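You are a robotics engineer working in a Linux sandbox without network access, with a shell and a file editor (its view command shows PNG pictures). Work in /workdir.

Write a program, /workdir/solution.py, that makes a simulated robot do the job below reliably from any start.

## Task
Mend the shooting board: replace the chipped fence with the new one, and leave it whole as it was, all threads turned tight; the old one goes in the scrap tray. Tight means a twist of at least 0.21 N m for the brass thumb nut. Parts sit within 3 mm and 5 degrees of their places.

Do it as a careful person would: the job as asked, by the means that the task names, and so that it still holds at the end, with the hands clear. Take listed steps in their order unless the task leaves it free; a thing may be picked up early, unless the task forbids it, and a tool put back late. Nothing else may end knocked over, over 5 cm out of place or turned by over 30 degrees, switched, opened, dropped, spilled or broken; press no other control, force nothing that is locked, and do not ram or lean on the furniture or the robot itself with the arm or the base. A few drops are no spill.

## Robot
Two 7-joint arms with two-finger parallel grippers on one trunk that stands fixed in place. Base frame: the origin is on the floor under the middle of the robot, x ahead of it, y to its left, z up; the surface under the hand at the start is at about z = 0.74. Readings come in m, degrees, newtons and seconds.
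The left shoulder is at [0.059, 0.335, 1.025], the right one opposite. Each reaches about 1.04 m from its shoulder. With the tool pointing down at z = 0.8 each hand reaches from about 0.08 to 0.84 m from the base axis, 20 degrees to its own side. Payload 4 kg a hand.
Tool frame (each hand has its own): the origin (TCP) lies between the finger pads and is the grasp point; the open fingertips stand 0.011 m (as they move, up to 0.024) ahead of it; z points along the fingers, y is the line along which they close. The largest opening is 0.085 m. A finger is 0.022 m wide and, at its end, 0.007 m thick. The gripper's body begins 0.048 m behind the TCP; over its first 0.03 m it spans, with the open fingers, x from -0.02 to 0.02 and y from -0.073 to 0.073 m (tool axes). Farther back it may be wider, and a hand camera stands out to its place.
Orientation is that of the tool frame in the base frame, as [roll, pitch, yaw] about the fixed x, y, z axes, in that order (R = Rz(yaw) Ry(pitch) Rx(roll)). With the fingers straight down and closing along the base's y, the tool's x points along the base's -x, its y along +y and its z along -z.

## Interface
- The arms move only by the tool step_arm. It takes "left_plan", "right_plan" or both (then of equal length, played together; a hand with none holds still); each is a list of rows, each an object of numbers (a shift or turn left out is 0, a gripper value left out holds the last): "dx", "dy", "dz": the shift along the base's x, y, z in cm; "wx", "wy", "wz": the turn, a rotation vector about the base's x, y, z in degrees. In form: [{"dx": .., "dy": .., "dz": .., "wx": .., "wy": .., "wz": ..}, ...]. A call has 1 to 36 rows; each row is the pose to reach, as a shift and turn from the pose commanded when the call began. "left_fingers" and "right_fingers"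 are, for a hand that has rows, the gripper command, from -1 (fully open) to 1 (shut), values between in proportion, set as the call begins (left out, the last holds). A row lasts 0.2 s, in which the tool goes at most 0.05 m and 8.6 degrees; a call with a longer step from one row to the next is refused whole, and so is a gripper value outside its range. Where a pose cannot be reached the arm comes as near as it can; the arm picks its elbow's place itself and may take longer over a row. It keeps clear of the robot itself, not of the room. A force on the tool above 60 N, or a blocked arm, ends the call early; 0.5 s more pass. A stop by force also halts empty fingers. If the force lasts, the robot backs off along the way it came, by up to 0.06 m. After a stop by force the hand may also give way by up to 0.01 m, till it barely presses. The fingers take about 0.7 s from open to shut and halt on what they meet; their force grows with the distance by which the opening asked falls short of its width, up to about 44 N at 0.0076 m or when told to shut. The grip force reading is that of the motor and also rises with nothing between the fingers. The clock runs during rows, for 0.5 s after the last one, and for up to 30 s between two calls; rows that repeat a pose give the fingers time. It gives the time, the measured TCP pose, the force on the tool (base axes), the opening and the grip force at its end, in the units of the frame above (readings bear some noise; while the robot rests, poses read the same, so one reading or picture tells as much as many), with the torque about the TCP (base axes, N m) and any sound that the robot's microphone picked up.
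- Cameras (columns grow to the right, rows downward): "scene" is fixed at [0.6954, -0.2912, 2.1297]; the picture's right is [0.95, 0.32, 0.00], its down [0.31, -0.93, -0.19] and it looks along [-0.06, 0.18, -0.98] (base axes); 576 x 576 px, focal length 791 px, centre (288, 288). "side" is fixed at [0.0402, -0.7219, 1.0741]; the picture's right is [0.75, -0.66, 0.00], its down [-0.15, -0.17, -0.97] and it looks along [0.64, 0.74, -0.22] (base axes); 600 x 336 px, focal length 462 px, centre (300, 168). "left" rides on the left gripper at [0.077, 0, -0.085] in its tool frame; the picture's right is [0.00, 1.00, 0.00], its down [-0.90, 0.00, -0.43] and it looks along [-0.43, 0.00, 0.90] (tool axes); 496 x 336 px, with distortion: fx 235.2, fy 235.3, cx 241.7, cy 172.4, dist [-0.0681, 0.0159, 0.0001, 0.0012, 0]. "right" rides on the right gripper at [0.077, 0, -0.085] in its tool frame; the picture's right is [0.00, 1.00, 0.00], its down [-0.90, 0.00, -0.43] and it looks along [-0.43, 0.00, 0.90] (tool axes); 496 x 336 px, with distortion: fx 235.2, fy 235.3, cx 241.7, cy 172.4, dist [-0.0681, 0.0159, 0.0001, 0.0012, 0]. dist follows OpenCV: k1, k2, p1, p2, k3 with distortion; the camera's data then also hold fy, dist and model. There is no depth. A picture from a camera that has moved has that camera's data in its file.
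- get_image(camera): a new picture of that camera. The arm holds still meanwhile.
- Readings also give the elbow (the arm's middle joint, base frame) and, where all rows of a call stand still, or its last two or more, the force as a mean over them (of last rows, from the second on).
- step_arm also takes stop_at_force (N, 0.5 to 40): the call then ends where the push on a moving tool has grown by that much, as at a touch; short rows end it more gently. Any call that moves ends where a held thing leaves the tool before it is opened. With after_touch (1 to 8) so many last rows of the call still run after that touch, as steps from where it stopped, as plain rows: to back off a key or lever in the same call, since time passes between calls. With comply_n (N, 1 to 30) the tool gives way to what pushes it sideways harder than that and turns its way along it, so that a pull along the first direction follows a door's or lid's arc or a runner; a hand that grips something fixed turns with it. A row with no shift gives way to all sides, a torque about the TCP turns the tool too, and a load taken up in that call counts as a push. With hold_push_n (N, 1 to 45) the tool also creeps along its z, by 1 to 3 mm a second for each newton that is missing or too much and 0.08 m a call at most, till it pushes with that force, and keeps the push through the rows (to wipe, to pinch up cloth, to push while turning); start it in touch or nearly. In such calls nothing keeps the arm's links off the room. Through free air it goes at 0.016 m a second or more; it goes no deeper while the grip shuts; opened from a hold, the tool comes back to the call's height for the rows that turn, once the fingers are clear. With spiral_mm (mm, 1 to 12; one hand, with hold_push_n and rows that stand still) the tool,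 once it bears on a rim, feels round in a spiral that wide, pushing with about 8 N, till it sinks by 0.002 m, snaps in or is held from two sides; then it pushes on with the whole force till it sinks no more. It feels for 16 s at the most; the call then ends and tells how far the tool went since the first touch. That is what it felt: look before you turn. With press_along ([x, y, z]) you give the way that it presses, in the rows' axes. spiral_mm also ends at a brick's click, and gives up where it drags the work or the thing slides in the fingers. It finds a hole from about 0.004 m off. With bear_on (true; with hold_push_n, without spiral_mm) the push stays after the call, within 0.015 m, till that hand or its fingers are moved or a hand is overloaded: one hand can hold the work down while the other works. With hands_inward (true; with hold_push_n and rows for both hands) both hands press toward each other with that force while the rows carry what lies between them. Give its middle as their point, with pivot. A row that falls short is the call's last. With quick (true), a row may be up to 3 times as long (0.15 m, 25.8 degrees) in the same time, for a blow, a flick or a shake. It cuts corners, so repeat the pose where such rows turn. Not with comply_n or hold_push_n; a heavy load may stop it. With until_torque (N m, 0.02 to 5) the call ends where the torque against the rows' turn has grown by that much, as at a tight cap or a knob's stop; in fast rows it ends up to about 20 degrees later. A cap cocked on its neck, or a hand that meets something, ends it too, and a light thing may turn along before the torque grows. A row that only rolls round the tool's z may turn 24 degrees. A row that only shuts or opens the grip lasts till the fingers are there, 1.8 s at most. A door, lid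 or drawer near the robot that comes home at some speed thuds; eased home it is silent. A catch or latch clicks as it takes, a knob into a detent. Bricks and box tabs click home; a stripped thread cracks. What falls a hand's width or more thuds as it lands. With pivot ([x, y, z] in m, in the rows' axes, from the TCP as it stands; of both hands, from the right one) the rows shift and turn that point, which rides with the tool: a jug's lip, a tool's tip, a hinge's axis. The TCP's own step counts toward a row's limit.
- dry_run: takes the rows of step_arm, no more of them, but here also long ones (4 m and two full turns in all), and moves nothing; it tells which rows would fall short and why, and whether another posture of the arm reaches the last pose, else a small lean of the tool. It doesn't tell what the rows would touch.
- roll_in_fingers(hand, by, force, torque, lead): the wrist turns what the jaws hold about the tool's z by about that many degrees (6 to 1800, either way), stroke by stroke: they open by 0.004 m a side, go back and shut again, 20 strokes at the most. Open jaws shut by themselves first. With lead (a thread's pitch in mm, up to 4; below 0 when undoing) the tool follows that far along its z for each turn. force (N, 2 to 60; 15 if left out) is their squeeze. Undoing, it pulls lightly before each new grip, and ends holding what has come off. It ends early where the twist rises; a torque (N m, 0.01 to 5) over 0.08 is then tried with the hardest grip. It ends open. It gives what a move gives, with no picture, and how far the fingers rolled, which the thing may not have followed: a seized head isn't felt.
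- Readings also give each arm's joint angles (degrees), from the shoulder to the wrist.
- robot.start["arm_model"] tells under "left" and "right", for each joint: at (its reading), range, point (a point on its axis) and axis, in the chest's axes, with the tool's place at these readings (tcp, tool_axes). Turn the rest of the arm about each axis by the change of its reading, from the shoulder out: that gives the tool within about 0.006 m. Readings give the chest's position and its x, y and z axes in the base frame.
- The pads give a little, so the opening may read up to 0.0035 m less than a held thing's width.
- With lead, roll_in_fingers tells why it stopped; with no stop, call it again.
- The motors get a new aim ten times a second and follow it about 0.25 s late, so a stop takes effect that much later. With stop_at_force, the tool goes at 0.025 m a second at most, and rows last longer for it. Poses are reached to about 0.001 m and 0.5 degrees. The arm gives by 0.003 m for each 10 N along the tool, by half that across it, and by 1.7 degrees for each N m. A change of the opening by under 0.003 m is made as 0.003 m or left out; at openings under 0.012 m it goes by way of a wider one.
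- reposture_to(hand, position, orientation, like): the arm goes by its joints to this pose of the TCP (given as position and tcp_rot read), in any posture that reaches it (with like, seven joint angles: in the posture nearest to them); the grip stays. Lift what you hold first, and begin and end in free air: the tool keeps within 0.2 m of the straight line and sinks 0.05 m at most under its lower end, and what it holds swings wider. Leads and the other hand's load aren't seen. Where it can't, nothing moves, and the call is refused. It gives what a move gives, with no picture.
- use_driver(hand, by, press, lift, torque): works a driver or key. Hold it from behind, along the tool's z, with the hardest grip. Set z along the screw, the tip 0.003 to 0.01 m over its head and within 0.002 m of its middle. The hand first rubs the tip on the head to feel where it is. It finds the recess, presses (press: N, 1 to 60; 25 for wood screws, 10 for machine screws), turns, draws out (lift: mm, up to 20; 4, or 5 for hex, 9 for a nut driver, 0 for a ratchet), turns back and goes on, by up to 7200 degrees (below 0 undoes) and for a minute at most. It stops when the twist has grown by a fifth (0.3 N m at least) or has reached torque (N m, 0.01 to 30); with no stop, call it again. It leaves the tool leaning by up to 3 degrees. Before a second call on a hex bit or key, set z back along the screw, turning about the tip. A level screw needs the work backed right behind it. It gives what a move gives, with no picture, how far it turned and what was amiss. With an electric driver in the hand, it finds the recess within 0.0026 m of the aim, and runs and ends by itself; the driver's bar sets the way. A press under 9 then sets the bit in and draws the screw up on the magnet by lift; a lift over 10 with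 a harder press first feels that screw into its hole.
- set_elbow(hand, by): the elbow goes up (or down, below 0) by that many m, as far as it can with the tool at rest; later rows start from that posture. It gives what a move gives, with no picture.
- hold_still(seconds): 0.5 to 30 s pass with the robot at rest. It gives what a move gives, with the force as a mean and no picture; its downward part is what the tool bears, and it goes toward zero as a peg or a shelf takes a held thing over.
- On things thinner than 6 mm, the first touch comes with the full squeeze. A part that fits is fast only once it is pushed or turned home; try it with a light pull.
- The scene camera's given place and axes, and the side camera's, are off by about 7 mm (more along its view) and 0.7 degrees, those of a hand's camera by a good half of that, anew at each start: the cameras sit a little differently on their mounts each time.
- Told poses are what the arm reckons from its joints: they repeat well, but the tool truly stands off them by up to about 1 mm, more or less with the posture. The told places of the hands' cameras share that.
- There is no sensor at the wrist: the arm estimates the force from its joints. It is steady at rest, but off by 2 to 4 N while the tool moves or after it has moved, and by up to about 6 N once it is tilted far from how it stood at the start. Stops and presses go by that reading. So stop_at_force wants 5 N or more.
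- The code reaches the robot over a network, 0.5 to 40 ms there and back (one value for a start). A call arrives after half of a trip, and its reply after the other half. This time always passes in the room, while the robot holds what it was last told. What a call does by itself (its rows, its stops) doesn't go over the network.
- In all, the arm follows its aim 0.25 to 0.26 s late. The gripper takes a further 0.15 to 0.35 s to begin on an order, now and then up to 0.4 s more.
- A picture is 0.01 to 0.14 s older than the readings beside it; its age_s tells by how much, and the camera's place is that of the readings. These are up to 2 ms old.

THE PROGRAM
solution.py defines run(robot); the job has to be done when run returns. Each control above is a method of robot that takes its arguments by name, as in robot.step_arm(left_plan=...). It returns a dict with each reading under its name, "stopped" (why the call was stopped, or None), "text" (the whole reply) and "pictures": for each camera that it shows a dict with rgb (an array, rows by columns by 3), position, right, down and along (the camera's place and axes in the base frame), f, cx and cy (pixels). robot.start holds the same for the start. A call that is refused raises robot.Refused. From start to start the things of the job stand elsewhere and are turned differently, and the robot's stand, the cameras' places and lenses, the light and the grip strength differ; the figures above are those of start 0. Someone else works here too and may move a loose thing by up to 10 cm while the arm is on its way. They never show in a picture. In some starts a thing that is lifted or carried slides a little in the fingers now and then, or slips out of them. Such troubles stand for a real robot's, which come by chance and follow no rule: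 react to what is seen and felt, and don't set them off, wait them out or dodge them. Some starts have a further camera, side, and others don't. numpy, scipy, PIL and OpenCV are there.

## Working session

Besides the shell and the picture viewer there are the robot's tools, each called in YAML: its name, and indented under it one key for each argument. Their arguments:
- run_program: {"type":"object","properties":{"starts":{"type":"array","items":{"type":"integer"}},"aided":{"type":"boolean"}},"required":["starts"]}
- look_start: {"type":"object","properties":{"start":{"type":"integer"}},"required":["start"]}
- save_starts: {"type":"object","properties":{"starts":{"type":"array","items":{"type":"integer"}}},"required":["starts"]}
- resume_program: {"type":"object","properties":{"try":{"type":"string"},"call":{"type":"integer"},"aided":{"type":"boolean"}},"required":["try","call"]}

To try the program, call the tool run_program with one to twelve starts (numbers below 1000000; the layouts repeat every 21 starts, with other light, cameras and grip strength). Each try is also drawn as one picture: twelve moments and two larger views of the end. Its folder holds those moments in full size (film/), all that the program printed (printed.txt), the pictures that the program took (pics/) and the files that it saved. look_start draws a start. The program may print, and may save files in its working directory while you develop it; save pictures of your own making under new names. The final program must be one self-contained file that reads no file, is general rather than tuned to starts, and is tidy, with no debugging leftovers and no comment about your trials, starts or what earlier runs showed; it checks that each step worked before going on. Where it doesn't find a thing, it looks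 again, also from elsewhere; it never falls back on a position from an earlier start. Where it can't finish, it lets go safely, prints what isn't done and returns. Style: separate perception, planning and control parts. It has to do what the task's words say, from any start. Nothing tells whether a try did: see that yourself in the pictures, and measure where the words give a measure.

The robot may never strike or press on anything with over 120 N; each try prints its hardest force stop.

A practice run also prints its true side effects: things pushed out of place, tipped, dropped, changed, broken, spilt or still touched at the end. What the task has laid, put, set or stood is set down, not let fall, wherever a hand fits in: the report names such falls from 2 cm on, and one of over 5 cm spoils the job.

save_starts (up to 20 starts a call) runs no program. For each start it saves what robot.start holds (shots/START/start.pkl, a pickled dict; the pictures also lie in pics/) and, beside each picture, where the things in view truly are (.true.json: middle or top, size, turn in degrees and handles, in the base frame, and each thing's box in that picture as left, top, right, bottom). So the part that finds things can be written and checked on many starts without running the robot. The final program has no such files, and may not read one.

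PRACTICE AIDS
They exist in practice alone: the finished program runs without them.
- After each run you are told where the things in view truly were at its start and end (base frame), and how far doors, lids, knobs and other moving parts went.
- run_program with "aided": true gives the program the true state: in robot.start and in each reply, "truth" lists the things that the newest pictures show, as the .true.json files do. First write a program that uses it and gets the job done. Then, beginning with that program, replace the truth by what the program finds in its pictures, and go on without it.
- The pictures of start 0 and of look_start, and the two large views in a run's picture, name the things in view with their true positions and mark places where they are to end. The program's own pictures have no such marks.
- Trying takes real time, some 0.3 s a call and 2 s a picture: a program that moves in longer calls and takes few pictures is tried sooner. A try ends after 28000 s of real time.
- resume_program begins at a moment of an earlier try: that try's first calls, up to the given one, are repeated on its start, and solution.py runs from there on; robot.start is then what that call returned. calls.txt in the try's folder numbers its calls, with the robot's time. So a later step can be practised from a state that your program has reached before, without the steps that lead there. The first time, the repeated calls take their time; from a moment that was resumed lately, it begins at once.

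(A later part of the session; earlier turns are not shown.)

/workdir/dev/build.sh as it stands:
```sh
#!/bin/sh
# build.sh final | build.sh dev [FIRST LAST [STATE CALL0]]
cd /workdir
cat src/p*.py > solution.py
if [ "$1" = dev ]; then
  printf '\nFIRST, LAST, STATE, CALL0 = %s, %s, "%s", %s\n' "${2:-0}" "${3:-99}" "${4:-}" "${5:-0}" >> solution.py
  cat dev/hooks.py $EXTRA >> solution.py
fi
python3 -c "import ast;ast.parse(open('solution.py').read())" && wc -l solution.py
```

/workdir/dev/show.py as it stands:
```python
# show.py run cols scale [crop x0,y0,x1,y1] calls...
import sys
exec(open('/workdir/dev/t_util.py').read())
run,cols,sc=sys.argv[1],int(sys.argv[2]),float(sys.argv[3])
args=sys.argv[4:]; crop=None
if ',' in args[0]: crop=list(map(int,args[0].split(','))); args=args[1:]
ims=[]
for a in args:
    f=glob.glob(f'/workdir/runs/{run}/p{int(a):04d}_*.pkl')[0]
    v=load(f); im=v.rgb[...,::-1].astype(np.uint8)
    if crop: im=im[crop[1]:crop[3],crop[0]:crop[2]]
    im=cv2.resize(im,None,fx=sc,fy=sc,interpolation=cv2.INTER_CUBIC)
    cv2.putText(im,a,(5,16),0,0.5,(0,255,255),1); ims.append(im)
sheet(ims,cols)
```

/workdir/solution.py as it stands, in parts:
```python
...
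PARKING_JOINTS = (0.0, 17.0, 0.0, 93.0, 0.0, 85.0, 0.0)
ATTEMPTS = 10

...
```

```bash
cd /workdir && cat dev/t40.py | head -40; python3 dev/t40.py 042 2>&1 | tail -30; grep -n -B16 "did not close on the new fence" runs/042_start88/log.txt | cut -c1-220; grep -n -B14 "did not close on the thumb nut" runs/042_start93/log.txt | cut -c1-220
```

```text
import sys,re,glob
import numpy as np
def wrap(a,p=360): return (a+p/2)%p-p/2
for d in sorted(sum([glob.glob(f'runs/{p}_*') for p in sys.argv[1:]],[])):
    L=open(d+'/log.txt').read().split('\n')
    secs=[];cur=None
    for l in L:
        if l.startswith('===='):
            cur=[l];secs.append(cur)
        elif cur is not None: cur.append(l)
    lastpic=[l for l in L if ' PIC ' in l][-1]
    nuts=re.findall(r'nut\[(-?\d+),(-?\d+),(-?\d+)\]/(-?\d+)/(\S+)',lastpic)
    nuts=sorted([tuple(map(float,n)) for n in nuts])
    for s in secs:
        if 'tighten' not in s[0] or any(l.startswith('!!!!') for l in s): continue
        far='far' in s[0]
        pics=[l for l in s if ' PIC ' in l]
        if not pics: continue
        held=max([tuple(map(float,n)) for n in re.findall(r'nut\[(-?\d+),(-?\d+),(-?\d+)\]/(-?\d+)/(\S+)',pics[-1])] or [(0,0,0,0,0)],key=lambda n:n[2])
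        i0=s.index(pics[-1]);h=None;tot=0;tz=[];lag=[]
        for l in s[i0:]:
            m=re.search(r'^\s*\d+ \d+s r (\S+) n(\d+) p\[([^\]]+)\] h(\S+) e\[([^\]]+)\].*Tz(\S+)',l)
            if not m: continue
            who,hh=m[1],float(m[4]); n=int(m[2])
            if h is not None and (who.startswith('turn<') or who.startswith('start_thread')):
                dd=wrap(hh-h)
                if dd>10: dd-=360
                tot+=dd
                if n==1: tz.append(float(m[6])); lag.append(float(m[5].split(',')[5]))
                else: tz=[];lag=[]
            h=hh
        fin=nuts[-1 if far else 0] if len(nuts)==2 else None
        print(d[5:],'far ' if far else 'near','yaw0',held[3],'turn',tot,'pred',wrap(held[3]+tot),'final',fin and fin[3],'z',fin and fin[2],'tz',tz,'lag',lag)
042_start117 far  yaw0 -44.0 turn -2234.0 pred -118.0 final -68.0 z 818.0 tz [0.22, 0.26, 0.29, 0.07, -0.07, 0.0, 0.28, 0.27, 0.14, 0.1] lag [1.4, 1.2, 1.2, 1.1, 0.8, 1.1, 1.6, 1.5, 1.3, 1.0]
042_start117 near yaw0 -46.0 turn -2189.0 pred -75.0 final -71.0 z 818.0 tz [0.38, 0.39, 0.34] lag [1.7, 1.8, 1.2]
042_start126 far  yaw0 -48.0 turn -2221.0 pred -109.0 final -71.0 z 818.0 tz [0.16, 0.28, 0.32, 0.14, 0.1, 0.13, 0.06, -0.24, -0.08, 0.22] lag [1.2, 1.1, 1.2, 0.9, 0.7, 0.5, 0.7, 0.1, 0.8, 1.2]
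042_start126 near yaw0 -43.0 turn -2219.0 pred -102.0 final -69.0 z 818.0 tz [0.31, 0.38, 0.28, 0.15, 0.02, 0.05, 0.07, -0.02, 0.14, 0.24] lag [1.4, 1.7, 1.4, 1.2, 0.9, 1.2, 0.9, 0.9, 0.9, 1.6]
042_start127 far  yaw0 -123.0 turn -2201.0 pred -164.0 final -145.0 z 818.0 tz [0.31, 0.42, 0.52] lag [1.1, 1.5, 1.5]
042_start127 near yaw0 -42.0 turn -2183.0 pred -65.0 final -65.0 z 818.0 tz [0.46, 0.4, 0.54] lag [1.2, 1.3, 1.6]
042_start135 far  yaw0 -47.0 turn -2231.0 pred -118.0 final -72.0 z 818.0 tz [0.3, 0.28, 0.06, 0.12, -0.18, -0.12, -0.05, 0.14, 0.4, 0.3] lag [1.2, 1.2, 1.1, 0.9, 0.5, 0.5, 0.2, 0.7, 1.1, 0.9]
042_start135 near yaw0 -43.0 turn -2191.0 pred -74.0 final -68.0 z 818.0 tz [0.23, 0.31, 0.41, 0.4] lag [1.5, 1.5, 1.6, 1.8]
042_start76 far  yaw0 -45.0 turn -2201.0 pred -86.0 final -68.0 z 818.0 tz [0.44, 0.54, 0.43] lag [1.5, 1.4, 1.7]
042_start76 near yaw0 -46.0 turn -2197.0 pred -83.0 final -70.0 z 818.0 tz [0.27, 0.41, 0.47] lag [1.0, 1.4, 1.4]
042_start80 far  yaw0 -43.0 turn -2227.0 pred -110.0 final -82.0 z 818.0 tz [0.61, 0.15, 0.28, 0.23, 0.23, 0.06, 0.32, 0.68] lag [1.2, 0.9, 0.5, 0.8, 0.5, 0.1, 0.8, 1.2]
042_start80 near yaw0 -41.0 turn -2181.0 pred -62.0 final -62.0 z 818.0 tz [0.4, 0.39, 0.44] lag [0.9, 0.8, 1.1]
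042_start87 far  yaw0 -42.0 turn -2182.0 pred -64.0 final -64.0 z 818.0 tz [0.45, 0.65, 0.53] lag [1.6, 1.6, 1.7]
042_start87 near yaw0 -41.0 turn -2189.0 pred -70.0 final -67.0 z 818.0 tz [0.6, 0.54, 0.58] lag [1.5, 1.7, 1.2]
042_start88 far  yaw0 -42.0 turn -2227.0 pred -109.0 final -66.0 z 818.0 tz [0.43, 0.37, 0.16, 0.19, 0.01, -0.12, 0.11, 0.3, 0.55, 0.35] lag [1.5, 0.9, 0.9, 0.7, 0.6, 0.3, 0.5, 1.3, 1.2, 0.9]
042_start88 near yaw0 -43.0 turn -2199.0 pred -82.0 final -68.0 z 818.0 tz [0.28, 0.41, 0.5] lag [1.5, 1.6, 1.6]
042_start90 far  yaw0 -43.0 turn -2197.0 pred -80.0 final -64.0 z 818.0 tz [0.29, 0.41, 0.37] lag [0.8, 0.9, 1.1]
042_start90 near yaw0 -43.0 turn -2251.0 pred -134.0 final -71.0 z 818.0 tz [0.39, 0.35, 0.33] lag [1.7, 1.6, 1.2]
042_start93 far  yaw0 -48.0 turn -2215.0 pred -103.0 final -85.0 z 818.0 tz [0.43, 0.41, 0.33] lag [1.2, 0.9, 0.8]
042_start93 near yaw0 -36.0 turn -2213.0 pred -89.0 final -60.0 z 818.0 tz [0.56, 0.41, 0.48] lag [1.4, 1.2, 1.1]
042_start96 far  yaw0 -39.0 turn -2191.0 pred -70.0 final -60.0 z 818.0 tz [0.57, 0.44, 0.48] lag [1.3, 1.4, 1.6]
042_start96 near yaw0 -45.0 turn -2190.0 pred -75.0 final -70.0 z 818.0 tz [0.41, 0.34, 0.42] lag [1.6, 1.2, 1.1]
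042_start97 far  yaw0 -43.0 turn -2201.0 pred -84.0 final -65.0 z 818.0 tz [0.4, 0.37, 0.41] lag [1.8, 1.9, 1.5]
042_start97 near yaw0 -46.0 turn -2237.0 pred -123.0 final -71.0 z 818.0 tz [0.37, 0.28, 0.25, 0.13, -0.08, 0.31, 0.51, 0.39] lag [1.1, 0.8, 0.6, 0.4, 0.5, 0.9, 1.0, 0.9]
257- 207 PIC right new[457,-234,752]/-60/0 bar[620,-101,779]/-90/0 nut[581,36,780]/-38/0 nut[651,36,780]/-36/0 chi[595,297,758]/-90/0 board[590,35,781]/-90/0 tray[595,297,756]/-90/0
258-       fit is_seen_at new fence s0.00 c0.00/0.00 m[620.6,-35.0,784.0] y0.5 t0 d[0.0,0.0,0.0,0.0,0.0,0.0]
259-       fit see_lying new fence s0.48 c0.80/0.00 m[455.8,-234.4,765.0] y29.1 t11 d[2.4,1.8,0.6,0.0,-0.3,-0.9]
260-       fit settled new fence s0.14 c0.99/0.10 m[451.8,-237.6,752.4] y30.3 t0 d[1.0,-0.4,0.4,0.1,-0.1,1.2]
261-       fit settled new fence s1.00 c1.00/0.00 m[456.3,-235.0,752.9] y30.4 t0 d[0.2,0.2,0.9,-0.2,0.2,-0.0]
262-       discover new fence s1.00 c1.00/0.00 m[456.0,-235.2,752.0] y30.4 t0 0.7s
263- 208 438s r travel<find<pick n2 p[455.8,-234.6,822.9] h30 e[-0.2,0.6,-0.1,-0.0,-0.1,-0.3] F[1.1,0.3,0.2] Tz0.02 o64.0/0 q[8,31,-7,111,6,36,10]  
264- 209 PIC right new[457,-234,752]/-60/0 bar[620,-101,779]/-90/0 nut[581,36,780]/-38/0 nut[651,36,780]/-36/0 chi[595,297,758]/-90/0 board[590,35,781]/-90/0 tray[595,297,756]/-90/0
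265-       fit is_seen_at new fence s0.00 c0.00/0.00 m[620.6,-35.0,784.0] y0.5 t0 d[0.0,0.0,0.0,0.0,0.0,0.0]
266-       fit see_lying new fence s1.00 c1.00/0.00 m[456.7,-235.1,752.6] y30.4 t0 d[0.6,0.1,0.6,-0.2,0.2,0.0]
267-       fit settled new fence s1.00 c1.00/0.00 m[456.7,-235.1,752.6] y30.4 t0 d[0.2,0.1,0.6,-0.2,0.2,0.0]
268- 210 439s r travel<reach_down<take n2 p[456.3,-235.2,799.8] h31 e[-0.1,0.0,-0.1,-0.1,0.1,0.2] F[1.6,-0.4,-0.2] Tz0.0 o55.9/0 q[8,34,-6,112,7,33,10]  
269- 211 441s r move<reach_down<take n8 p[457.0,-234.9,765.6] h31 e[0.6,0.3,-0.3,-0.1,0.1,0.2] F[2.5,1.6,1.1] Tz0.14 o55.9/0 q[9,38,-5,113,8,28,9]  
270- 212 443s r set_fingers<grip<take n1 p[457.1,-235.0,765.8] h30 e[0.7,0.2,-0.1,-0.1,0.1,-0.3] F[2.3,2.5,0.1] Tz0.16 o0.0/33 q[9,38,-5,113,7,28,9]  
271- 213 444s r set_fingers<take<pick n1 p[457.1,-235.0,765.8] h30 e[0.7,0.2,-0.1,-0.1,0.1,-0.3] F[2.2,2.5,0.3] Tz0.15 o55.9/0 q[9,38,-5,113,7,28,9]  
272- 214 446s r move<back_off<take n4 p[457.0,-234.7,796.1] h30 e[0.6,0.5,0.2,-0.1,0.1,-0.3] F[1.2,1.0,-2.0] Tz-0.39 o55.9/0 q[8,35,-6,112,7,32,9]  
273:!!!! Trouble('the fingers did not close on the new fence')
141-       fit settled thumb nut s0.99 c1.00/0.00 m[510.3,-101.6,747.7] y108.9 t0 d[0.4,0.6,-0.8,-0.1,0.0,-0.0]
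142- 113 274s r travel<find<pick n30 p[509.8,-102.1,821.9] h27 e[-0.1,0.2,-0.6,0.1,-0.2,-0.1] F[-1.9,-0.4,1.2] Tz-0.01 o55.2/0 q[-8,63,-71,91,-117,-73,133]  
143- 114 278s r travel<park<find n13 p[383.7,-334.5,1035.5] h0 e[-0.4,0.0,0.0,0.1,0.0,0.2] F[-1.1,-0.4,0.4] Tz0.01 o85.2/0 q[-49,43,-90,92,-147,-99,136]  
144- 115 278s r move<unwind<park n2 p[383.9,-334.3,1035.3] h0 e[-0.0,0.2,-0.2,0.0,0.1,0.2] F[-1.1,-0.4,0.5] Tz-0.02 o85.2/0 q[-49,43,-90,92,-147,-99,136]  
145- 116 REPOSTURE time: 292.9 left_position: [0.3842, 0.3352, 1.0352] left_tcp_rot: [-179.9, 14.7, -0.1] left_force: [0.5, 1.2, -0.9] left_ft_torque: [-0.21, 0.06, -0.1 [1.2, 14.3, 2.8, 93.8, -0.4, 86.7, 1.7]
146- 117 296s r travel<find<pick n12 p[509.2,-101.5,822.9] h27 e[-0.7,0.8,0.4,-0.1,0.2,-0.3] F[-1.6,-0.1,1.4] Tz-0.05 o55.2/0 q[21,41,-8,91,7,48,-5]  
147- 118 PIC right new[553,-356,752]/20/0 bar[720,-135,803]/-90/0 nut[511,-94,748]/-47/0 nut[770,-135,818]/-90/0 chi[720,-135,784]/-90/0 board[690,-65,781]/-90/0 tray[695,197,756]/-90/0
148-       fit see_lying thumb nut s0.94 c1.00/0.00 m[509.7,-100.2,747.6] y70.6 t0 d[-0.2,2.1,-0.9,-0.0,-0.0,-0.0]
149-       fit settled thumb nut s0.95 c1.00/0.00 m[509.9,-100.1,748.1] y167.2 t0 d[-0.2,-0.1,-0.4,0.0,-0.0,0.0]
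150- 119 299s r travel<reach_down<take n2 p[510.3,-100.1,794.4] h27 e[0.3,-0.0,0.0,-0.1,0.2,-0.2] F[-2.9,-0.7,0.8] Tz-0.08 o48.3/0 q[22,43,-8,92,7,44,-5]  
151- 120 301s r move<reach_down<take n7 p[509.4,-100.5,765.9] h27 e[-0.6,-0.4,-0.4,-0.1,0.2,-0.2] F[-1.1,-0.6,1.2] Tz0.09 o48.3/0 q[22,46,-7,93,8,40,-6]  
152- 121 302s r set_fingers<grip<take n1 p[509.5,-100.5,766.1] h27 e[-0.5,-0.4,-0.2,-0.1,0.2,-0.2] F[-1.1,-0.5,1.1] Tz0.09 o0.0/28 q[22,46,-7,93,8,40,-6]  
153- 122 304s r set_fingers<take<pick n1 p[509.5,-100.5,766.1] h27 e[-0.5,-0.4,-0.2,-0.1,0.2,-0.2] F[-1.1,-0.6,1.0] Tz0.1 o48.3/0 q[22,46,-7,93,8,40,-6]  
154- 123 305s r move<back_off<take n4 p[509.5,-100.0,796.3] h27 e[-0.5,0.1,0.0,-0.1,0.2,-0.2] F[-2.4,-0.4,-0.4] Tz-0.05 o48.3/0 q[22,43,-8,92,7,44,-5]  
155:!!!! Trouble('the fingers did not close on the thumb nut')
```

```bash
cd /workdir && grep -A12 "did not close on the new fence" runs/042_start88/log.txt | grep -E "PIC|fit|disc" | cut -c1-200 | head -6; echo; sed -n 122,140p runs/042_start93/log.txt | cut -c1-200; grep -A14 "did not close on the thumb nut" runs/042_start93/log.txt | grep -E "PIC|fit|disc" | cut -c1-200 | head; python3 dev/show.py 042_start93 2 1.3 112 118
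```

```text
==== fit the new fence at call 216 t=449 real=451
 217 450s l travel<park<fit_block n2 p[384.1,335.6,1035.4] h-0 e[-0.0,0.3,-0.1,-0.2,0.2,-0.1] F[0.3,0.5,1.8] Tz0.2 o85.2/0 q[1,14,2,93,0,87,1]  
 219 PIC right new[379,-201,752]/-65/0 bar[620,-101,779]/-90/0 nut[581,36,780]/-38/0 nut[651,36,780]/-36/0 chi[595,297,758]/-90/0 board[590,35,781]/-90/0 tray[595,297,756]/-90/0
       fit is_seen_at new fence s0.00 c0.00/0.00 m[620.6,-35.0,784.0] y0.5 t0 d[0.0,0.0,0.0,0.0,0.0,0.0]
       fit see_lying new fence s0.13 c0.00/0.00 m[455.6,-236.0,751.0] y29.6 t0 d[-0.8,-0.8,-1.0,0.1,-0.2,-0.7]
       fit settled new fence s0.17 c0.00/0.00 m[456.3,-235.9,751.0] y29.5 t0 d[0.2,-0.1,-1.0,-0.0,0.1,-0.1]

       discover thumb nut s0.77 c0.64/0.00 m[515.6,-108.1,754.9] y57.6 t90 1.2s
  98 247s r travel<reach_down<take n8 p[519.9,-101.3,810.1] h57 e[-0.2,-0.4,0.4,-0.1,0.1,0.1] F[-1.5,0.2,2.2] Tz-0.05 o48.0/0 q[25,55,-12,67,18,77,15]  
  99 249s r move<reach_down<take n9 p[520.5,-100.9,772.1] h57 e[0.4,0.0,0.1,-0.1,0.1,0.1] F[-1.0,0.0,2.1] Tz-0.02 o48.0/0 q[25,58,-11,68,18,73,15]  
 100 250s r set_fingers<grip<take n1 p[520.5,-100.8,772.3] h57 e[0.4,0.1,0.3,-0.1,0.1,0.1] F[-1.1,0.2,2.0] Tz-0.04 o29.1/35 q[25,58,-11,68,18,73,15]  
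 101 251s r lift<take<set_right n1 p[520.5,-100.8,772.3] h57 e[0.0,0.0,0.0,-0.1,0.1,0.1] F[-1.1,0.3,1.9] Tz-0.03 o29.1/35 q[25,58,-11,68,18,73,15]  
 102 253s r move<lift<take n5 p[521.0,-100.8,790.9] h57 e[0.5,0.0,-0.3,-0.1,0.1,0.1] F[-0.7,0.5,0.0] Tz-0.06 o29.1/35 q[25,56,-11,68,18,75,15]  
 103 PIC right new[553,-356,752]/20/0 bar[720,-135,803]/-90/0 nut[517,-107,773]/-33/90 nut[770,-135,818]/-90/0 chi[720,-135,784]/-90/0 board[690,-65,781]/-90/0 tray[695,197,756]/-90/0
       fit see_load thumb nut s0.93 c0.56/0.00 m[517.3,-108.5,773.3] y55.8 t90 d[1.1,-0.3,-0.3,0.0,-0.0,-0.0]
 104 257s r travel<carry_over<put n17 p[500.9,-114.6,775.2] h58 e[0.3,-0.1,-0.7,-0.2,0.1,0.1] F[-2.3,-0.2,0.7] Tz-0.08 o29.1/35 q[-34,78,-35,129,52,-46,42]  
 105 PIC right new[553,-356,752]/20/0 bar[720,-135,803]/-90/0 nut[510,-100,768]/-46/0 nut[770,-135,818]/-90/0 chi[720,-135,784]/-90/0 board[690,-65,781]/-90/0 tray[695,197,756]/-90/0
       fit see_load thumb nut s0.98 c1.00/0.00 m[510.8,-101.4,766.7] y57.7 t0 d[-0.4,-1.1,0.1,0.0,-0.0,-0.0]
 106 259s r move<touch_down<set_down n10 p[500.9,-114.1,760.2] h58 e[0.0,-0.2,0.0,-0.3,0.3,-0.0] F[-1.2,-1.7,2.5] Tz0.23 o29.1/35 q[-34,80,-34,128,52,-46,43]  stopped in row 8 (right hand): the force 
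 107 260s r ease_down<touch_down<set_down n1 p[501.0,-114.1,759.7] h58 e[0.1,-0.2,1.0,-0.5,0.4,-0.0] F[-1.7,-1.3,5.6] Tz0.12 o29.1/35 q[-34,80,-34,128,52,-46,43]  
 108 261s r ease_down<touch_down<set_down n1 p[501.3,-114.0,759.0] h58 e[0.4,-0.1,1.8,-0.9,0.7,-0.0] F[-0.8,-1.9,8.1] Tz0.29 o29.1/35 q[-33,80,-34,128,52,-46,43]  
 109 262s r move<set_down<put n2 p[501.1,-114.0,759.4] h58 e[0.2,-0.1,0.9,-0.6,0.5,-0.0] F[-1.2,-1.2,5.9] Tz0.21 o29.1/35 q[-33,80,-34,128,52,-46,43]  
 110 263s r set_fingers<release<set_down n1 p[501.0,-114.1,759.1] h58 e[0.1,-0.2,0.6,-0.8,0.6,-0.0] F[-0.8,-1.3,1.6] Tz0.11 o40.5/0 q[-33,80,-34,128,52,-46,43]  
 111 265s r move<back_off<set_down n5 p[473.2,-158.0,777.4] h58 e[-0.0,-0.5,-0.1,0.0,-0.2,-0.1] F[-1.8,0.1,0.6] Tz-0.1 o40.5/0 q[-42,78,-32,133,60,-45,41]  
 112 PIC right new[553,-356,752]/20/0 bar[720,-135,803]/-90/0 nut[510,-99,748]/-47/0 nut[770,-135,818]/-90/0 chi[720,-135,784]/-90/0 board[690,-65,781]/-90/0 tray[695,197,756]/-90/0
       fit see_lying thumb nut s0.99 c1.00/0.00 m[510.8,-100.7,746.7] y57.6 t0 d[-0.1,-0.5,-1.8,-0.0,-0.0,-0.0]
 127 PIC right new[553,-356,752]/20/0 bar[720,-135,803]/-90/0 nut[522,-26,748]/-48/0 nut[770,-135,818]/-90/0 chi[720,-135,784]/-90/0 board[690,-65,781]/-90/0 tray[695,197,756]/-90/0
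       fit see_board shooting board s0.92 c1.00/0.00 m[689.6,-67.0,756.3] y0.2 t0 d[-0.1,-2.4,0.3,0.0,-0.1,-0.0]
```

View /workdir/out/a.png

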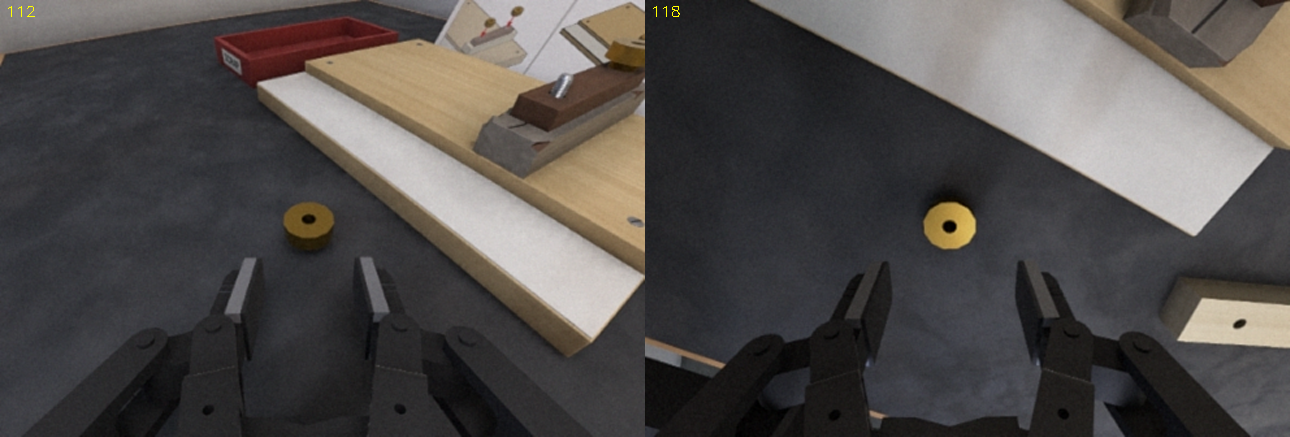

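```bash
cd /workdir && mkdir -p old/src_043 && cp src/p*.py old/src_043/ && dev/build.sh final && md5sum solution.py && awk 'length>120' solution.py; grep -nE "open\(|pickle|truth|_log|start [0-9]+|TODO|debug" solution.py; python3 -m pyflakes solution.py 2>&1 | head; python3 - <<'EOF'
import ast,re
s=open('/workdir/solution.py').read(); t=ast.parse(s)
names=[n.name for n in ast.walk(t) if isinstance(n,(ast.FunctionDef,ast.ClassDef))]+[x.id for n in t.body if isinstance(n,ast.Assign) for tg in n.targets for x in ast.walk(tg) if isinstance(x,ast.Name)]
print([n for n in set(names) if len(re.findall(r'\b'+n+r'\b',s))<2 and not n.startswith('__')])
EOF
diff <(cat old/src_035/p*.py) solution.py
```

```text
1810 solution.py
ee5d325ce672a928bebf3d0bf75e61ae  solution.py
python3.13: No module named pyflakes
[]
224a225
> PALM_EDGE = 0.56             # in a hand's picture the palm begins this many focal lengths below the centre
363c364
<         """Which points lie in the picture, hidden neither by the fingers nor by others, (kind, pose) pairs."""
---
>         """Which points lie in the picture, hidden neither by the gripper nor by others, (kind, pose) pairs."""
366c367,368
<         if self.tool is not None and seen.any():
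---
>         if self.tool is not None:
>             seen &= pixels[:, 1] < self.centre[1] + PALM_EDGE * self.focal[1]
1081c1083
<         start, height = self.aim, self.frame[2, 3]
---
>         start, height = self.relaxed(), self.frame[2, 3]
1123a1126,1130
> def turn_to_seat(nut):
>     """How many degrees a nut on its thread is believed to be from tight."""
>     return (nut.local[2, 3] - nut.seat[2, 3]) / PITCH * 360
> 
> 
1595c1602,1605
<         if not hand.follow(path, quick=True) or not hand.grip(NUT.width):
---
>         if not hand.follow(path, quick=True):
>             hand.back_off(0.03)
>             raise FellShort("the hand does not get round the nut")
>         if not hand.grip(NUT.width):
1597a1608
>             nut.lose()
1610c1621
<         elif abs(angle) > 80:    # the stud makes the hand turn about its true place
---
>         elif abs(angle) > 25:    # the stud makes the hand turn about its true place
1614a1626,1631
>     def turn_by_feel(self, nut, angle):
>         """Turn the gripped nut in short pieces, in which the hand finds the stud's axis without dragging the board."""
>         pieces = int(np.ceil(abs(angle) / 35))
>         for _ in range(pieces):
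>             self.turn(nut, angle / pieces)
> 
1616c1633
<         """Undo a nut stroke by stroke and lift it off."""
---
>         """Undo a nut stroke by stroke, so that its thread ends within a last half stroke, and lift it off."""
1620c1637,1638
<         for _ in range(int(1.5 * THREAD_TURN / (2 * swing))):
---
>         for stroke in range(int(THREAD_TURN / swing) + 3):
>             turn = self.turn if stroke else self.turn_by_feel
1622,1625c1640,1645
<             at_tip = nut.local[2, 3] - nut.seat[2, 3] > (THREAD_TURN - swing) / 360 * PITCH
<             self.turn(nut, swing if at_tip else 2 * swing)
<             if at_tip:
<                 loose = inverse(hand.frame) @ level(*place_of(nut.frame), heading_of(hand.frame))
---
>             before_last = THREAD_TURN + 45 - swing - turn_to_seat(nut)
>             if before_last > 10:
>                 turn(nut, min(before_last, 2 * swing))
>             else:
>                 held = inverse(hand.frame) @ level(*place_of(nut.frame), heading_of(hand.frame))
>                 turn(nut, swing)
1627c1647
<                     nut.put_at(hand.frame @ loose, hand)
---
>                     nut.put_at(hand.frame @ held, hand)
1631d1650
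<                 self.turn(nut, swing)
1641c1660,1661
<             hand.follow(screw_path(hand.aim, nut.frame[:2, 3], -swing, -swing / 360 * PITCH))
---
>             for angle in (-swing / 2, -swing / 2):
>                 hand.follow(screw_path(hand.relaxed(), nut.frame[:2, 3], angle, angle / 360 * PITCH))
1652c1672,1673
<         for _ in range(int(1.5 * THREAD_TURN / (2 * swing)) + 4):
---
>         for stroke in range(int(1.5 * THREAD_TURN / (2 * swing)) + 4):
>             turn = self.turn if stroke else self.turn_by_feel
1655,1656c1676,1677
<             if (nut.local[2, 3] - nut.seat[2, 3]) / PITCH * 360 - 180 > room:
<                 self.turn(nut, -room)
---
>             if turn_to_seat(nut) - 180 > room:
>                 turn(nut, -room)
```

run_program:
  starts: [136,137,138,139,140,141,142,143,144,145,146,147]

```text
start 136: the program ran to its end; ended at 1029 s after 611 calls; force stops 0; side effects: none; picture: runs/043_start136/film.png
truly, at the start (base frame, m): new fence middle [0.568, -0.2, 0.752], turned 71.0 degrees; clamping bar middle [0.67, 0.015, 0.803], turned -90.0 degrees; brass thumb nut middle [0.62, 0.015, 0.818], turned -90.0 degrees; brass thumb nut middle [0.72, 0.015, 0.818], turned -90.0 degrees; chipped fence middle [0.67, 0.015, 0.784], turned -90.0 degrees; scrap tray top [0.645, 0.347, 0.746], turned -90.0 degrees; scrap tray middle [0.645, 0.347, 0.756], turned -90.0 degrees; shooting board middle [0.64, 0.085, 0.781], turned -90.0 degrees
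truly, at the end (base frame, m): new fence middle [0.669, 0.014, 0.784], turned 90.0 degrees; clamping bar middle [0.67, 0.014, 0.803], turned -90.0 degrees; brass thumb nut middle [0.62, 0.015, 0.818], turned -70.0 degrees; brass thumb nut middle [0.72, 0.014, 0.818], turned -120.0 degrees; chipped fence middle [0.646, 0.346, 0.758], turned -90.0 degrees; scrap tray top [0.645, 0.347, 0.746], turned -90.0 degrees; scrap tray middle [0.645, 0.347, 0.756], turned -90.0 degrees
The board is mended.

start 137: the program ran to its end; ended at 990 s after 556 calls; force stops 0; side effects: none; picture: runs/043_start137/film.png
truly, at the start (base frame, m): new fence middle [0.727, -0.436, 0.752], turned -170.0 degrees; clamping bar middle [0.67, -0.185, 0.803], turned -90.0 degrees; brass thumb nut middle [0.62, -0.185, 0.818], turned -90.0 degrees; brass thumb nut middle [0.72, -0.185, 0.818], turned -90.0 degrees; chipped fence middle [0.67, -0.185, 0.784], turned -90.0 degrees; scrap tray top [0.645, 0.147, 0.746], turned -90.0 degrees; scrap tray middle [0.645, 0.147, 0.756], turned -90.0 degrees; shooting board middle [0.64, -0.115, 0.781], turned -90.0 degrees
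truly, at the end (base frame, m): new fence middle [0.67, -0.185, 0.784], turned -90.0 degrees; clamping bar middle [0.67, -0.185, 0.803], turned -90.0 degrees; brass thumb nut middle [0.62, -0.185, 0.818], turned -78.0 degrees; brass thumb nut middle [0.72, -0.185, 0.818], turned -69.0 degrees; chipped fence middle [0.646, 0.147, 0.758], turned -90.0 degrees; scrap tray top [0.645, 0.147, 0.746], turned -90.0 degrees; scrap tray middle [0.645, 0.147, 0.756], turned -90.0 degrees; shooting board middle [0.64, -0.115, 0.781], turned -90.0 degrees
Trouble: the thumb nut left the fingers.
The board is mended.

start 138: the program ran to its end; ended at 981 s after 587 calls; force stops 0; side effects: none; picture: runs/043_start138/film.png
truly, at the start (base frame, m): new fence middle [0.781, -0.425, 0.752], turned -158.0 degrees; clamping bar middle [0.72, -0.185, 0.803], turned -90.0 degrees; brass thumb nut middle [0.67, -0.185, 0.818], turned -90.0 degrees; brass thumb nut middle [0.77, -0.185, 0.818], turned -90.0 degrees; chipped fence middle [0.72, -0.185, 0.784], turned -90.0 degrees; scrap tray top [0.695, 0.147, 0.746], turned -90.0 degrees; scrap tray middle [0.695, 0.147, 0.756], turned -90.0 degrees; shooting board middle [0.69, -0.115, 0.781], turned -90.0 degrees
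truly, at the end (base frame, m): new fence middle [0.72, -0.185, 0.784], turned -90.0 degrees; clamping bar middle [0.721, -0.185, 0.803], turned -90.0 degrees; brass thumb nut middle [0.67, -0.185, 0.818], turned -72.0 degrees; brass thumb nut middle [0.77, -0.185, 0.818], turned -82.0 degrees; chipped fence middle [0.695, 0.147, 0.758], turned -90.0 degrees; scrap tray top [0.695, 0.147, 0.746], turned -90.0 degrees
The board is mended.

start 139: the program ran to its end; ended at 927 s after 526 calls; force stops 0; side effects: none; picture: runs/043_start139/film.png
truly, at the start (base frame, m): new fence middle [0.597, -0.207, 0.752], turned 91.0 degrees; clamping bar middle [0.67, -0.035, 0.803], turned -90.0 degrees; brass thumb nut middle [0.62, -0.035, 0.818], turned -90.0 degrees; brass thumb nut middle [0.72, -0.035, 0.818], turned -90.0 degrees; chipped fence middle [0.67, -0.035, 0.784], turned -90.0 degrees; scrap tray top [0.645, 0.297, 0.746], turned -90.0 degrees; shooting board middle [0.64, 0.035, 0.781], turned -90.0 degrees; scrap tray middle [0.645, 0.297, 0.756], turned -90.0 degrees
truly, at the end (base frame, m): new fence middle [0.67, -0.035, 0.784], turned 90.0 degrees; clamping bar middle [0.67, -0.035, 0.803], turned -91.0 degrees; brass thumb nut middle [0.62, -0.035, 0.818], turned -84.0 degrees; brass thumb nut middle [0.72, -0.035, 0.818], turned -68.0 degrees; chipped fence middle [0.645, 0.297, 0.758], turned -90.0 degrees; scrap tray top [0.645, 0.297, 0.746], turned -90.0 degrees; scrap tray middle [0.645, 0.297, 0.756], turned -90.0 degrees
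The board is mended.

start 140: the program ran to its end; ended at 955 s after 543 calls; force stops 0; side effects: none; picture: runs/043_start140/film.png
truly, at the start (base frame, m): new fence middle [0.567, -0.385, 0.752], turned -170.0 degrees; clamping bar middle [0.72, -0.135, 0.803], turned -90.0 degrees; brass thumb nut middle [0.67, -0.135, 0.818], turned -90.0 degrees; brass thumb nut middle [0.77, -0.135, 0.818], turned -90.0 degrees; chipped fence middle [0.72, -0.135, 0.784], turned -90.0 degrees; scrap tray top [0.695, 0.197, 0.746], turned -90.0 degrees; scrap tray middle [0.695, 0.197, 0.756], turned -90.0 degrees; shooting board middle [0.69, -0.065, 0.781], turned -90.0 degrees
truly, at the end (base frame, m): new fence middle [0.721, -0.135, 0.784], turned -90.0 degrees; clamping bar middle [0.721, -0.134, 0.803], turned -90.0 degrees; brass thumb nut middle [0.67, -0.135, 0.818], turned -68.0 degrees; brass thumb nut middle [0.77, -0.135, 0.818], turned -66.0 degrees; chipped fence middle [0.695, 0.198, 0.758], turned -90.0 degrees; scrap tray top [0.695, 0.197, 0.746], turned -90.0 degrees; scrap tray middle [0.695, 0.197, 0.756], turned -90.0 degrees
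The board is mended.

start 141: the program ran to its end; ended at 856 s after 467 calls; force stops 0; side effects: none; picture: runs/043_start141/film.png
truly, at the start (base frame, m): new fence middle [0.575, -0.281, 0.752], turned -33.0 degrees; clamping bar middle [0.62, -0.035, 0.803], turned -90.0 degrees; brass thumb nut middle [0.57, -0.035, 0.818], turned -90.0 degrees; brass thumb nut middle [0.67, -0.035, 0.818], turned -90.0 degrees; chipped fence middle [0.62, -0.035, 0.784], turned -90.0 degrees; scrap tray top [0.595, 0.297, 0.746], turned -90.0 degrees; scrap tray middle [0.595, 0.297, 0.756], turned -90.0 degrees; shooting board middle [0.59, 0.035, 0.781], turned -90.0 degrees
truly, at the end (base frame, m): new fence middle [0.619, -0.035, 0.784], turned -90.0 degrees; clamping bar middle [0.62, -0.035, 0.803], turned -90.0 degrees; brass thumb nut middle [0.57, -0.035, 0.818], turned -70.0 degrees; brass thumb nut middle [0.67, -0.035, 0.818], turned -70.0 degrees; chipped fence middle [0.596, 0.297, 0.758], turned -90.0 degrees; scrap tray top [0.595, 0.297, 0.746], turned -90.0 degrees; scrap tray middle [0.595, 0.297, 0.756], turned -90.0 degrees
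The board is mended.

start 142: the program ran to its end; ended at 972 s after 564 calls; force stops 0; side effects: none; picture: runs/043_start142/film.png
truly, at the start (base frame, m): new fence middle [0.723, -0.474, 0.752], turned 140.0 degrees; clamping bar middle [0.72, -0.185, 0.803], turned -90.0 degrees; brass thumb nut middle [0.67, -0.185, 0.818], turned -90.0 degrees; brass thumb nut middle [0.77, -0.185, 0.818], turned -90.0 degrees; chipped fence middle [0.72, -0.185, 0.784], turned -90.0 degrees; scrap tray top [0.695, 0.147, 0.746], turned -90.0 degrees; scrap tray middle [0.695, 0.147, 0.756], turned -90.0 degrees; shooting board middle [0.69, -0.115, 0.781], turned -90.0 degrees
truly, at the end (base frame, m): new fence middle [0.72, -0.186, 0.784], turned 90.0 degrees; clamping bar middle [0.72, -0.186, 0.803], turned -90.0 degrees; brass thumb nut middle [0.67, -0.185, 0.818], turned -72.0 degrees; brass thumb nut middle [0.77, -0.186, 0.818], turned -65.0 degrees; chipped fence middle [0.696, 0.147, 0.758], turned -90.0 degrees; scrap tray top [0.695, 0.147, 0.746], turned -90.0 degrees
Trouble: the clamping bar left the fingers.
The board is mended.

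start 143: the program ran to its end; ended at 876 s after 483 calls; force stops 0; side effects: none; picture: runs/043_start143/film.png
truly, at the start (base frame, m): new fence middle [0.671, -0.325, 0.752], turned 111.0 degrees; clamping bar middle [0.67, -0.135, 0.803], turned -90.0 degrees; brass thumb nut middle [0.62, -0.135, 0.818], turned -90.0 degrees; brass thumb nut middle [0.72, -0.135, 0.818], turned -90.0 degrees; chipped fence middle [0.67, -0.135, 0.784], turned -90.0 degrees; scrap tray top [0.645, 0.197, 0.746], turned -90.0 degrees; scrap tray middle [0.645, 0.197, 0.756], turned -90.0 degrees; shooting board middle [0.64, -0.065, 0.781], turned -90.0 degrees; shooting board leaflet middle [0.89, -0.02, 0.873], turned -90.0 degrees
truly, at the end (base frame, m): new fence middle [0.671, -0.135, 0.784], turned 90.0 degrees; clamping bar middle [0.67, -0.135, 0.803], turned -90.0 degrees; brass thumb nut middle [0.62, -0.135, 0.818], turned -68.0 degrees; brass thumb nut middle [0.72, -0.135, 0.818], turned -67.0 degrees; chipped fence middle [0.646, 0.197, 0.758], turned -90.0 degrees; scrap tray top [0.645, 0.197, 0.746], turned -90.0 degrees; scrap tray middle [0.645, 0.197, 0.756], turned -90.0 degrees
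The board is mended.

start 144: the program ran to its end; ended at 865 s after 479 calls; force stops 0; side effects: none; picture: runs/043_start144/film.png
truly, at the start (base frame, m): new fence middle [0.575, -0.316, 0.752], turned 35.0 degrees; clamping bar middle [0.62, -0.085, 0.803], turned -90.0 degrees; brass thumb nut middle [0.57, -0.085, 0.818], turned -90.0 degrees; brass thumb nut middle [0.67, -0.085, 0.818], turned -90.0 degrees; chipped fence middle [0.62, -0.085, 0.784], turned -90.0 degrees; scrap tray top [0.595, 0.247, 0.746], turned -90.0 degrees; scrap tray middle [0.595, 0.247, 0.756], turned -90.0 degrees; shooting board middle [0.59, -0.015, 0.781], turned -90.0 degrees
truly, at the end (base frame, m): new fence middle [0.62, -0.085, 0.784], turned 90.0 degrees; clamping bar middle [0.62, -0.085, 0.803], turned -90.0 degrees; brass thumb nut middle [0.57, -0.085, 0.818], turned -67.0 degrees; brass thumb nut middle [0.67, -0.085, 0.818], turned -67.0 degrees; chipped fence middle [0.595, 0.247, 0.758], turned -90.0 degrees; scrap tray top [0.595, 0.247, 0.746], turned -90.0 degrees; scrap tray middle [0.595, 0.247, 0.756], turned -90.0 degrees
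The board is mended.

start 145: the program ran to its end; ended at 866 s after 471 calls; force stops 0; side effects: none; picture: runs/043_start145/film.png
truly, at the start (base frame, m): new fence middle [0.469, -0.213, 0.752], turned 76.0 degrees; clamping bar middle [0.62, -0.035, 0.803], turned -90.0 degrees; brass thumb nut middle [0.57, -0.035, 0.818], turned -90.0 degrees; brass thumb nut middle [0.67, -0.035, 0.818], turned -90.0 degrees; chipped fence middle [0.62, -0.035, 0.784], turned -90.0 degrees; scrap tray top [0.595, 0.297, 0.746], turned -90.0 degrees; scrap tray middle [0.595, 0.297, 0.756], turned -90.0 degrees; shooting board middle [0.59, 0.035, 0.781], turned -90.0 degrees
truly, at the end (base frame, m): new fence middle [0.62, -0.035, 0.784], turned 90.0 degrees; clamping bar middle [0.62, -0.035, 0.803], turned -91.0 degrees; brass thumb nut middle [0.57, -0.035, 0.818], turned -84.0 degrees; brass thumb nut middle [0.67, -0.035, 0.818], turned -69.0 degrees; chipped fence middle [0.596, 0.297, 0.758], turned -90.0 degrees; scrap tray top [0.595, 0.297, 0.746], turned -90.0 degrees; scrap tray middle [0.595, 0.297, 0.756], turned -90.0 degrees
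The board is mended.

start 146: the program ran to its end; ended at 703 s after 385 calls; force stops 0; side effects: none; picture: runs/043_start146/film.png
truly, at the start (base frame, m): new fence middle [0.748, -0.388, 0.752], turned -145.0 degrees; clamping bar middle [0.72, -0.135, 0.803], turned -90.0 degrees; brass thumb nut middle [0.67, -0.135, 0.818], turned -90.0 degrees; brass thumb nut middle [0.77, -0.135, 0.818], turned -90.0 degrees; chipped fence middle [0.72, -0.135, 0.784], turned -90.0 degrees; scrap tray top [0.695, 0.197, 0.746], turned -90.0 degrees; scrap tray middle [0.695, 0.197, 0.756], turned -90.0 degrees; shooting board middle [0.69, -0.065, 0.781], turned -90.0 degrees
truly, at the end (base frame, m): new fence middle [0.748, -0.388, 0.752], turned -145.0 degrees; clamping bar middle [0.72, -0.2, 0.779], turned -90.0 degrees; brass thumb nut middle [0.682, -0.065, 0.78], turned -38.0 degrees; brass thumb nut middle [0.752, -0.065, 0.78], turned -38.0 degrees; chipped fence middle [0.721, 0.005, 0.784], turned -90.0 degrees; scrap tray top [0.695, 0.197, 0.746], turned -90.0 degrees; scrap tray middle [0.695, 0.197, 0.756], turned -90.0 degrees
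Trouble: the chipped fence does not stay in one place.
Trouble: the chipped fence does not stay in one place.
Trouble: the chipped fence does not stay in one place.
Trouble: the chipped fence does not stay in one place.
Trouble: the chipped fence does not stay in one place.
Trouble: the chipped fence does not stay in one place.
Trouble: the chipped fence does not stay in one place.
Trouble: the chipped fence does not stay in one place.
Trouble: the chipped fence does not stay in one place.
Trouble: the chipped fence does not stay in one place.
Not done: lay the chipped fence in the scrap tray; fit the new fence; fit the clamping bar; screw on and tighten the far nut; screw on and tighten the near nut; check the mended board.

start 147: the program ran to its end; ended at 1004 s after 576 calls; force stops 0; side effects: none; picture: runs/043_start147/film.png
truly, at the start (base frame, m): new fence middle [0.644, -0.346, 0.752], turned -10.0 degrees; clamping bar middle [0.67, -0.085, 0.803], turned -90.0 degrees; brass thumb nut middle [0.62, -0.085, 0.818], turned -90.0 degrees; brass thumb nut middle [0.72, -0.085, 0.818], turned -90.0 degrees; chipped fence middle [0.67, -0.085, 0.784], turned -90.0 degrees; scrap tray top [0.645, 0.247, 0.746], turned -90.0 degrees; shooting board middle [0.64, -0.015, 0.781], turned -90.0 degrees; scrap tray middle [0.645, 0.247, 0.756], turned -90.0 degrees
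truly, at the end (base frame, m): new fence middle [0.67, -0.085, 0.784], turned 90.0 degrees; clamping bar middle [0.67, -0.085, 0.803], turned -90.0 degrees; brass thumb nut middle [0.62, -0.085, 0.818], turned -70.0 degrees; brass thumb nut middle [0.72, -0.085, 0.818], turned -70.0 degrees; chipped fence middle [0.645, 0.246, 0.758], turned -90.0 degrees; scrap tray top [0.645, 0.247, 0.746], turned -90.0 degrees; scrap tray middle [0.645, 0.247, 0.756], turned -90.0 degrees
Trouble: the new fence left the fingers.
Trouble: the new fence left the fingers.
The board is mended.
```

```bash
cd /workdir && ls runs/043_start146/pics | wc -l; ls runs/043_start146/pics | grep left | head -30; python3 - <<'EOF'
import glob,cv2,numpy as np
fs=sorted(glob.glob('/workdir/runs/043_start146/pics/*left.png'))[:9]
ims=[]
for f in fs:
    im=cv2.imread(f); cv2.putText(im,f.split('/')[-1],(5,16),0,0.5,(0,255,255),1); ims.append(im)
cv2.imwrite('/workdir/out/a.png',np.vstack([np.hstack(ims[i:i+3]) for i in (0,3,6)]))
EOF
```

```text
198
000_left.json
000_left.png
252_left.json
252_left.png
254_left.json
254_left.png
256_left.json
256_left.png
259_left.json
259_left.png
261_left.json
261_left.png
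263_left.json
263_left.png
265_left.json
265_left.png
267_left.json
267_left.png
269_left.json
269_left.png
271_left.json
271_left.png
277_left.json
277_left.png
279_left.json
279_left.png
281_left.json
281_left.png
283_left.json
283_left.png
```

View /workdir/out/a.png

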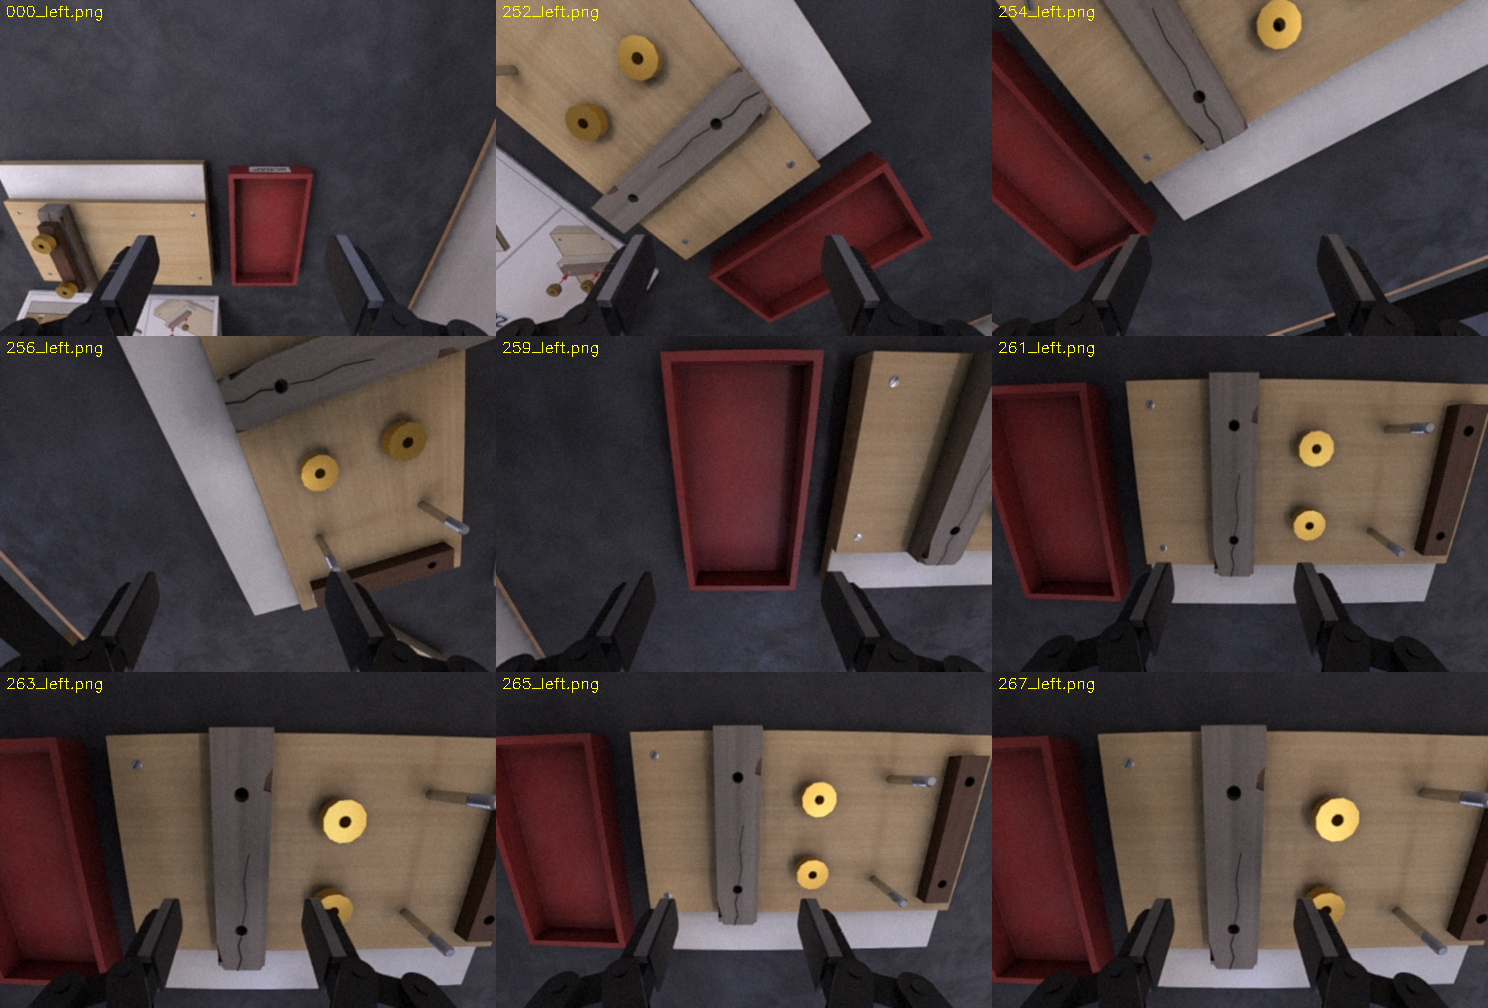

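```bash
cd /workdir && dev/build.sh dev 0 6 && sed -i 's/^ATTEMPTS = 10/ATTEMPTS = 2/' solution.py
```

```text
1888 solution.py
```

run_program:
  starts: [146]
  aided: true

```text
start 146: the program ran to its end; ended at 508 s after 255 calls; force stops 0; side effects: none; picture: runs/044_start146/film.png
truly, at the start (base frame, m): new fence middle [0.748, -0.388, 0.752], turned -145.0 degrees; clamping bar middle [0.72, -0.135, 0.803], turned -90.0 degrees; brass thumb nut middle [0.67, -0.135, 0.818], turned -90.0 degrees; brass thumb nut middle [0.77, -0.135, 0.818], turned -90.0 degrees; chipped fence middle [0.72, -0.135, 0.784], turned -90.0 degrees; scrap tray top [0.695, 0.197, 0.746], turned -90.0 degrees; scrap tray middle [0.695, 0.197, 0.756], turned -90.0 degrees; shooting board middle [0.69, -0.065, 0.781], turned -90.0 degrees
truly, at the end (base frame, m): new fence middle [0.748, -0.388, 0.752], turned -145.0 degrees; clamping bar middle [0.72, -0.201, 0.779], turned -90.0 degrees; brass thumb nut middle [0.682, -0.066, 0.78], turned -37.0 degrees; brass thumb nut middle [0.752, -0.066, 0.78], turned 22.0 degrees; chipped fence middle [0.721, 0.005, 0.784], turned -90.0 degrees; scrap tray top [0.695, 0.197, 0.746], turned -90.0 degrees; scrap tray middle [0.695, 0.197, 0.756], turned -90.0 degrees
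Trouble: the chipped fence does not stay in one place.
Trouble: the chipped fence does not stay in one place.
Not done: lay the chipped fence in the scrap tray.
sim 508.3 calls 255 real 493
```

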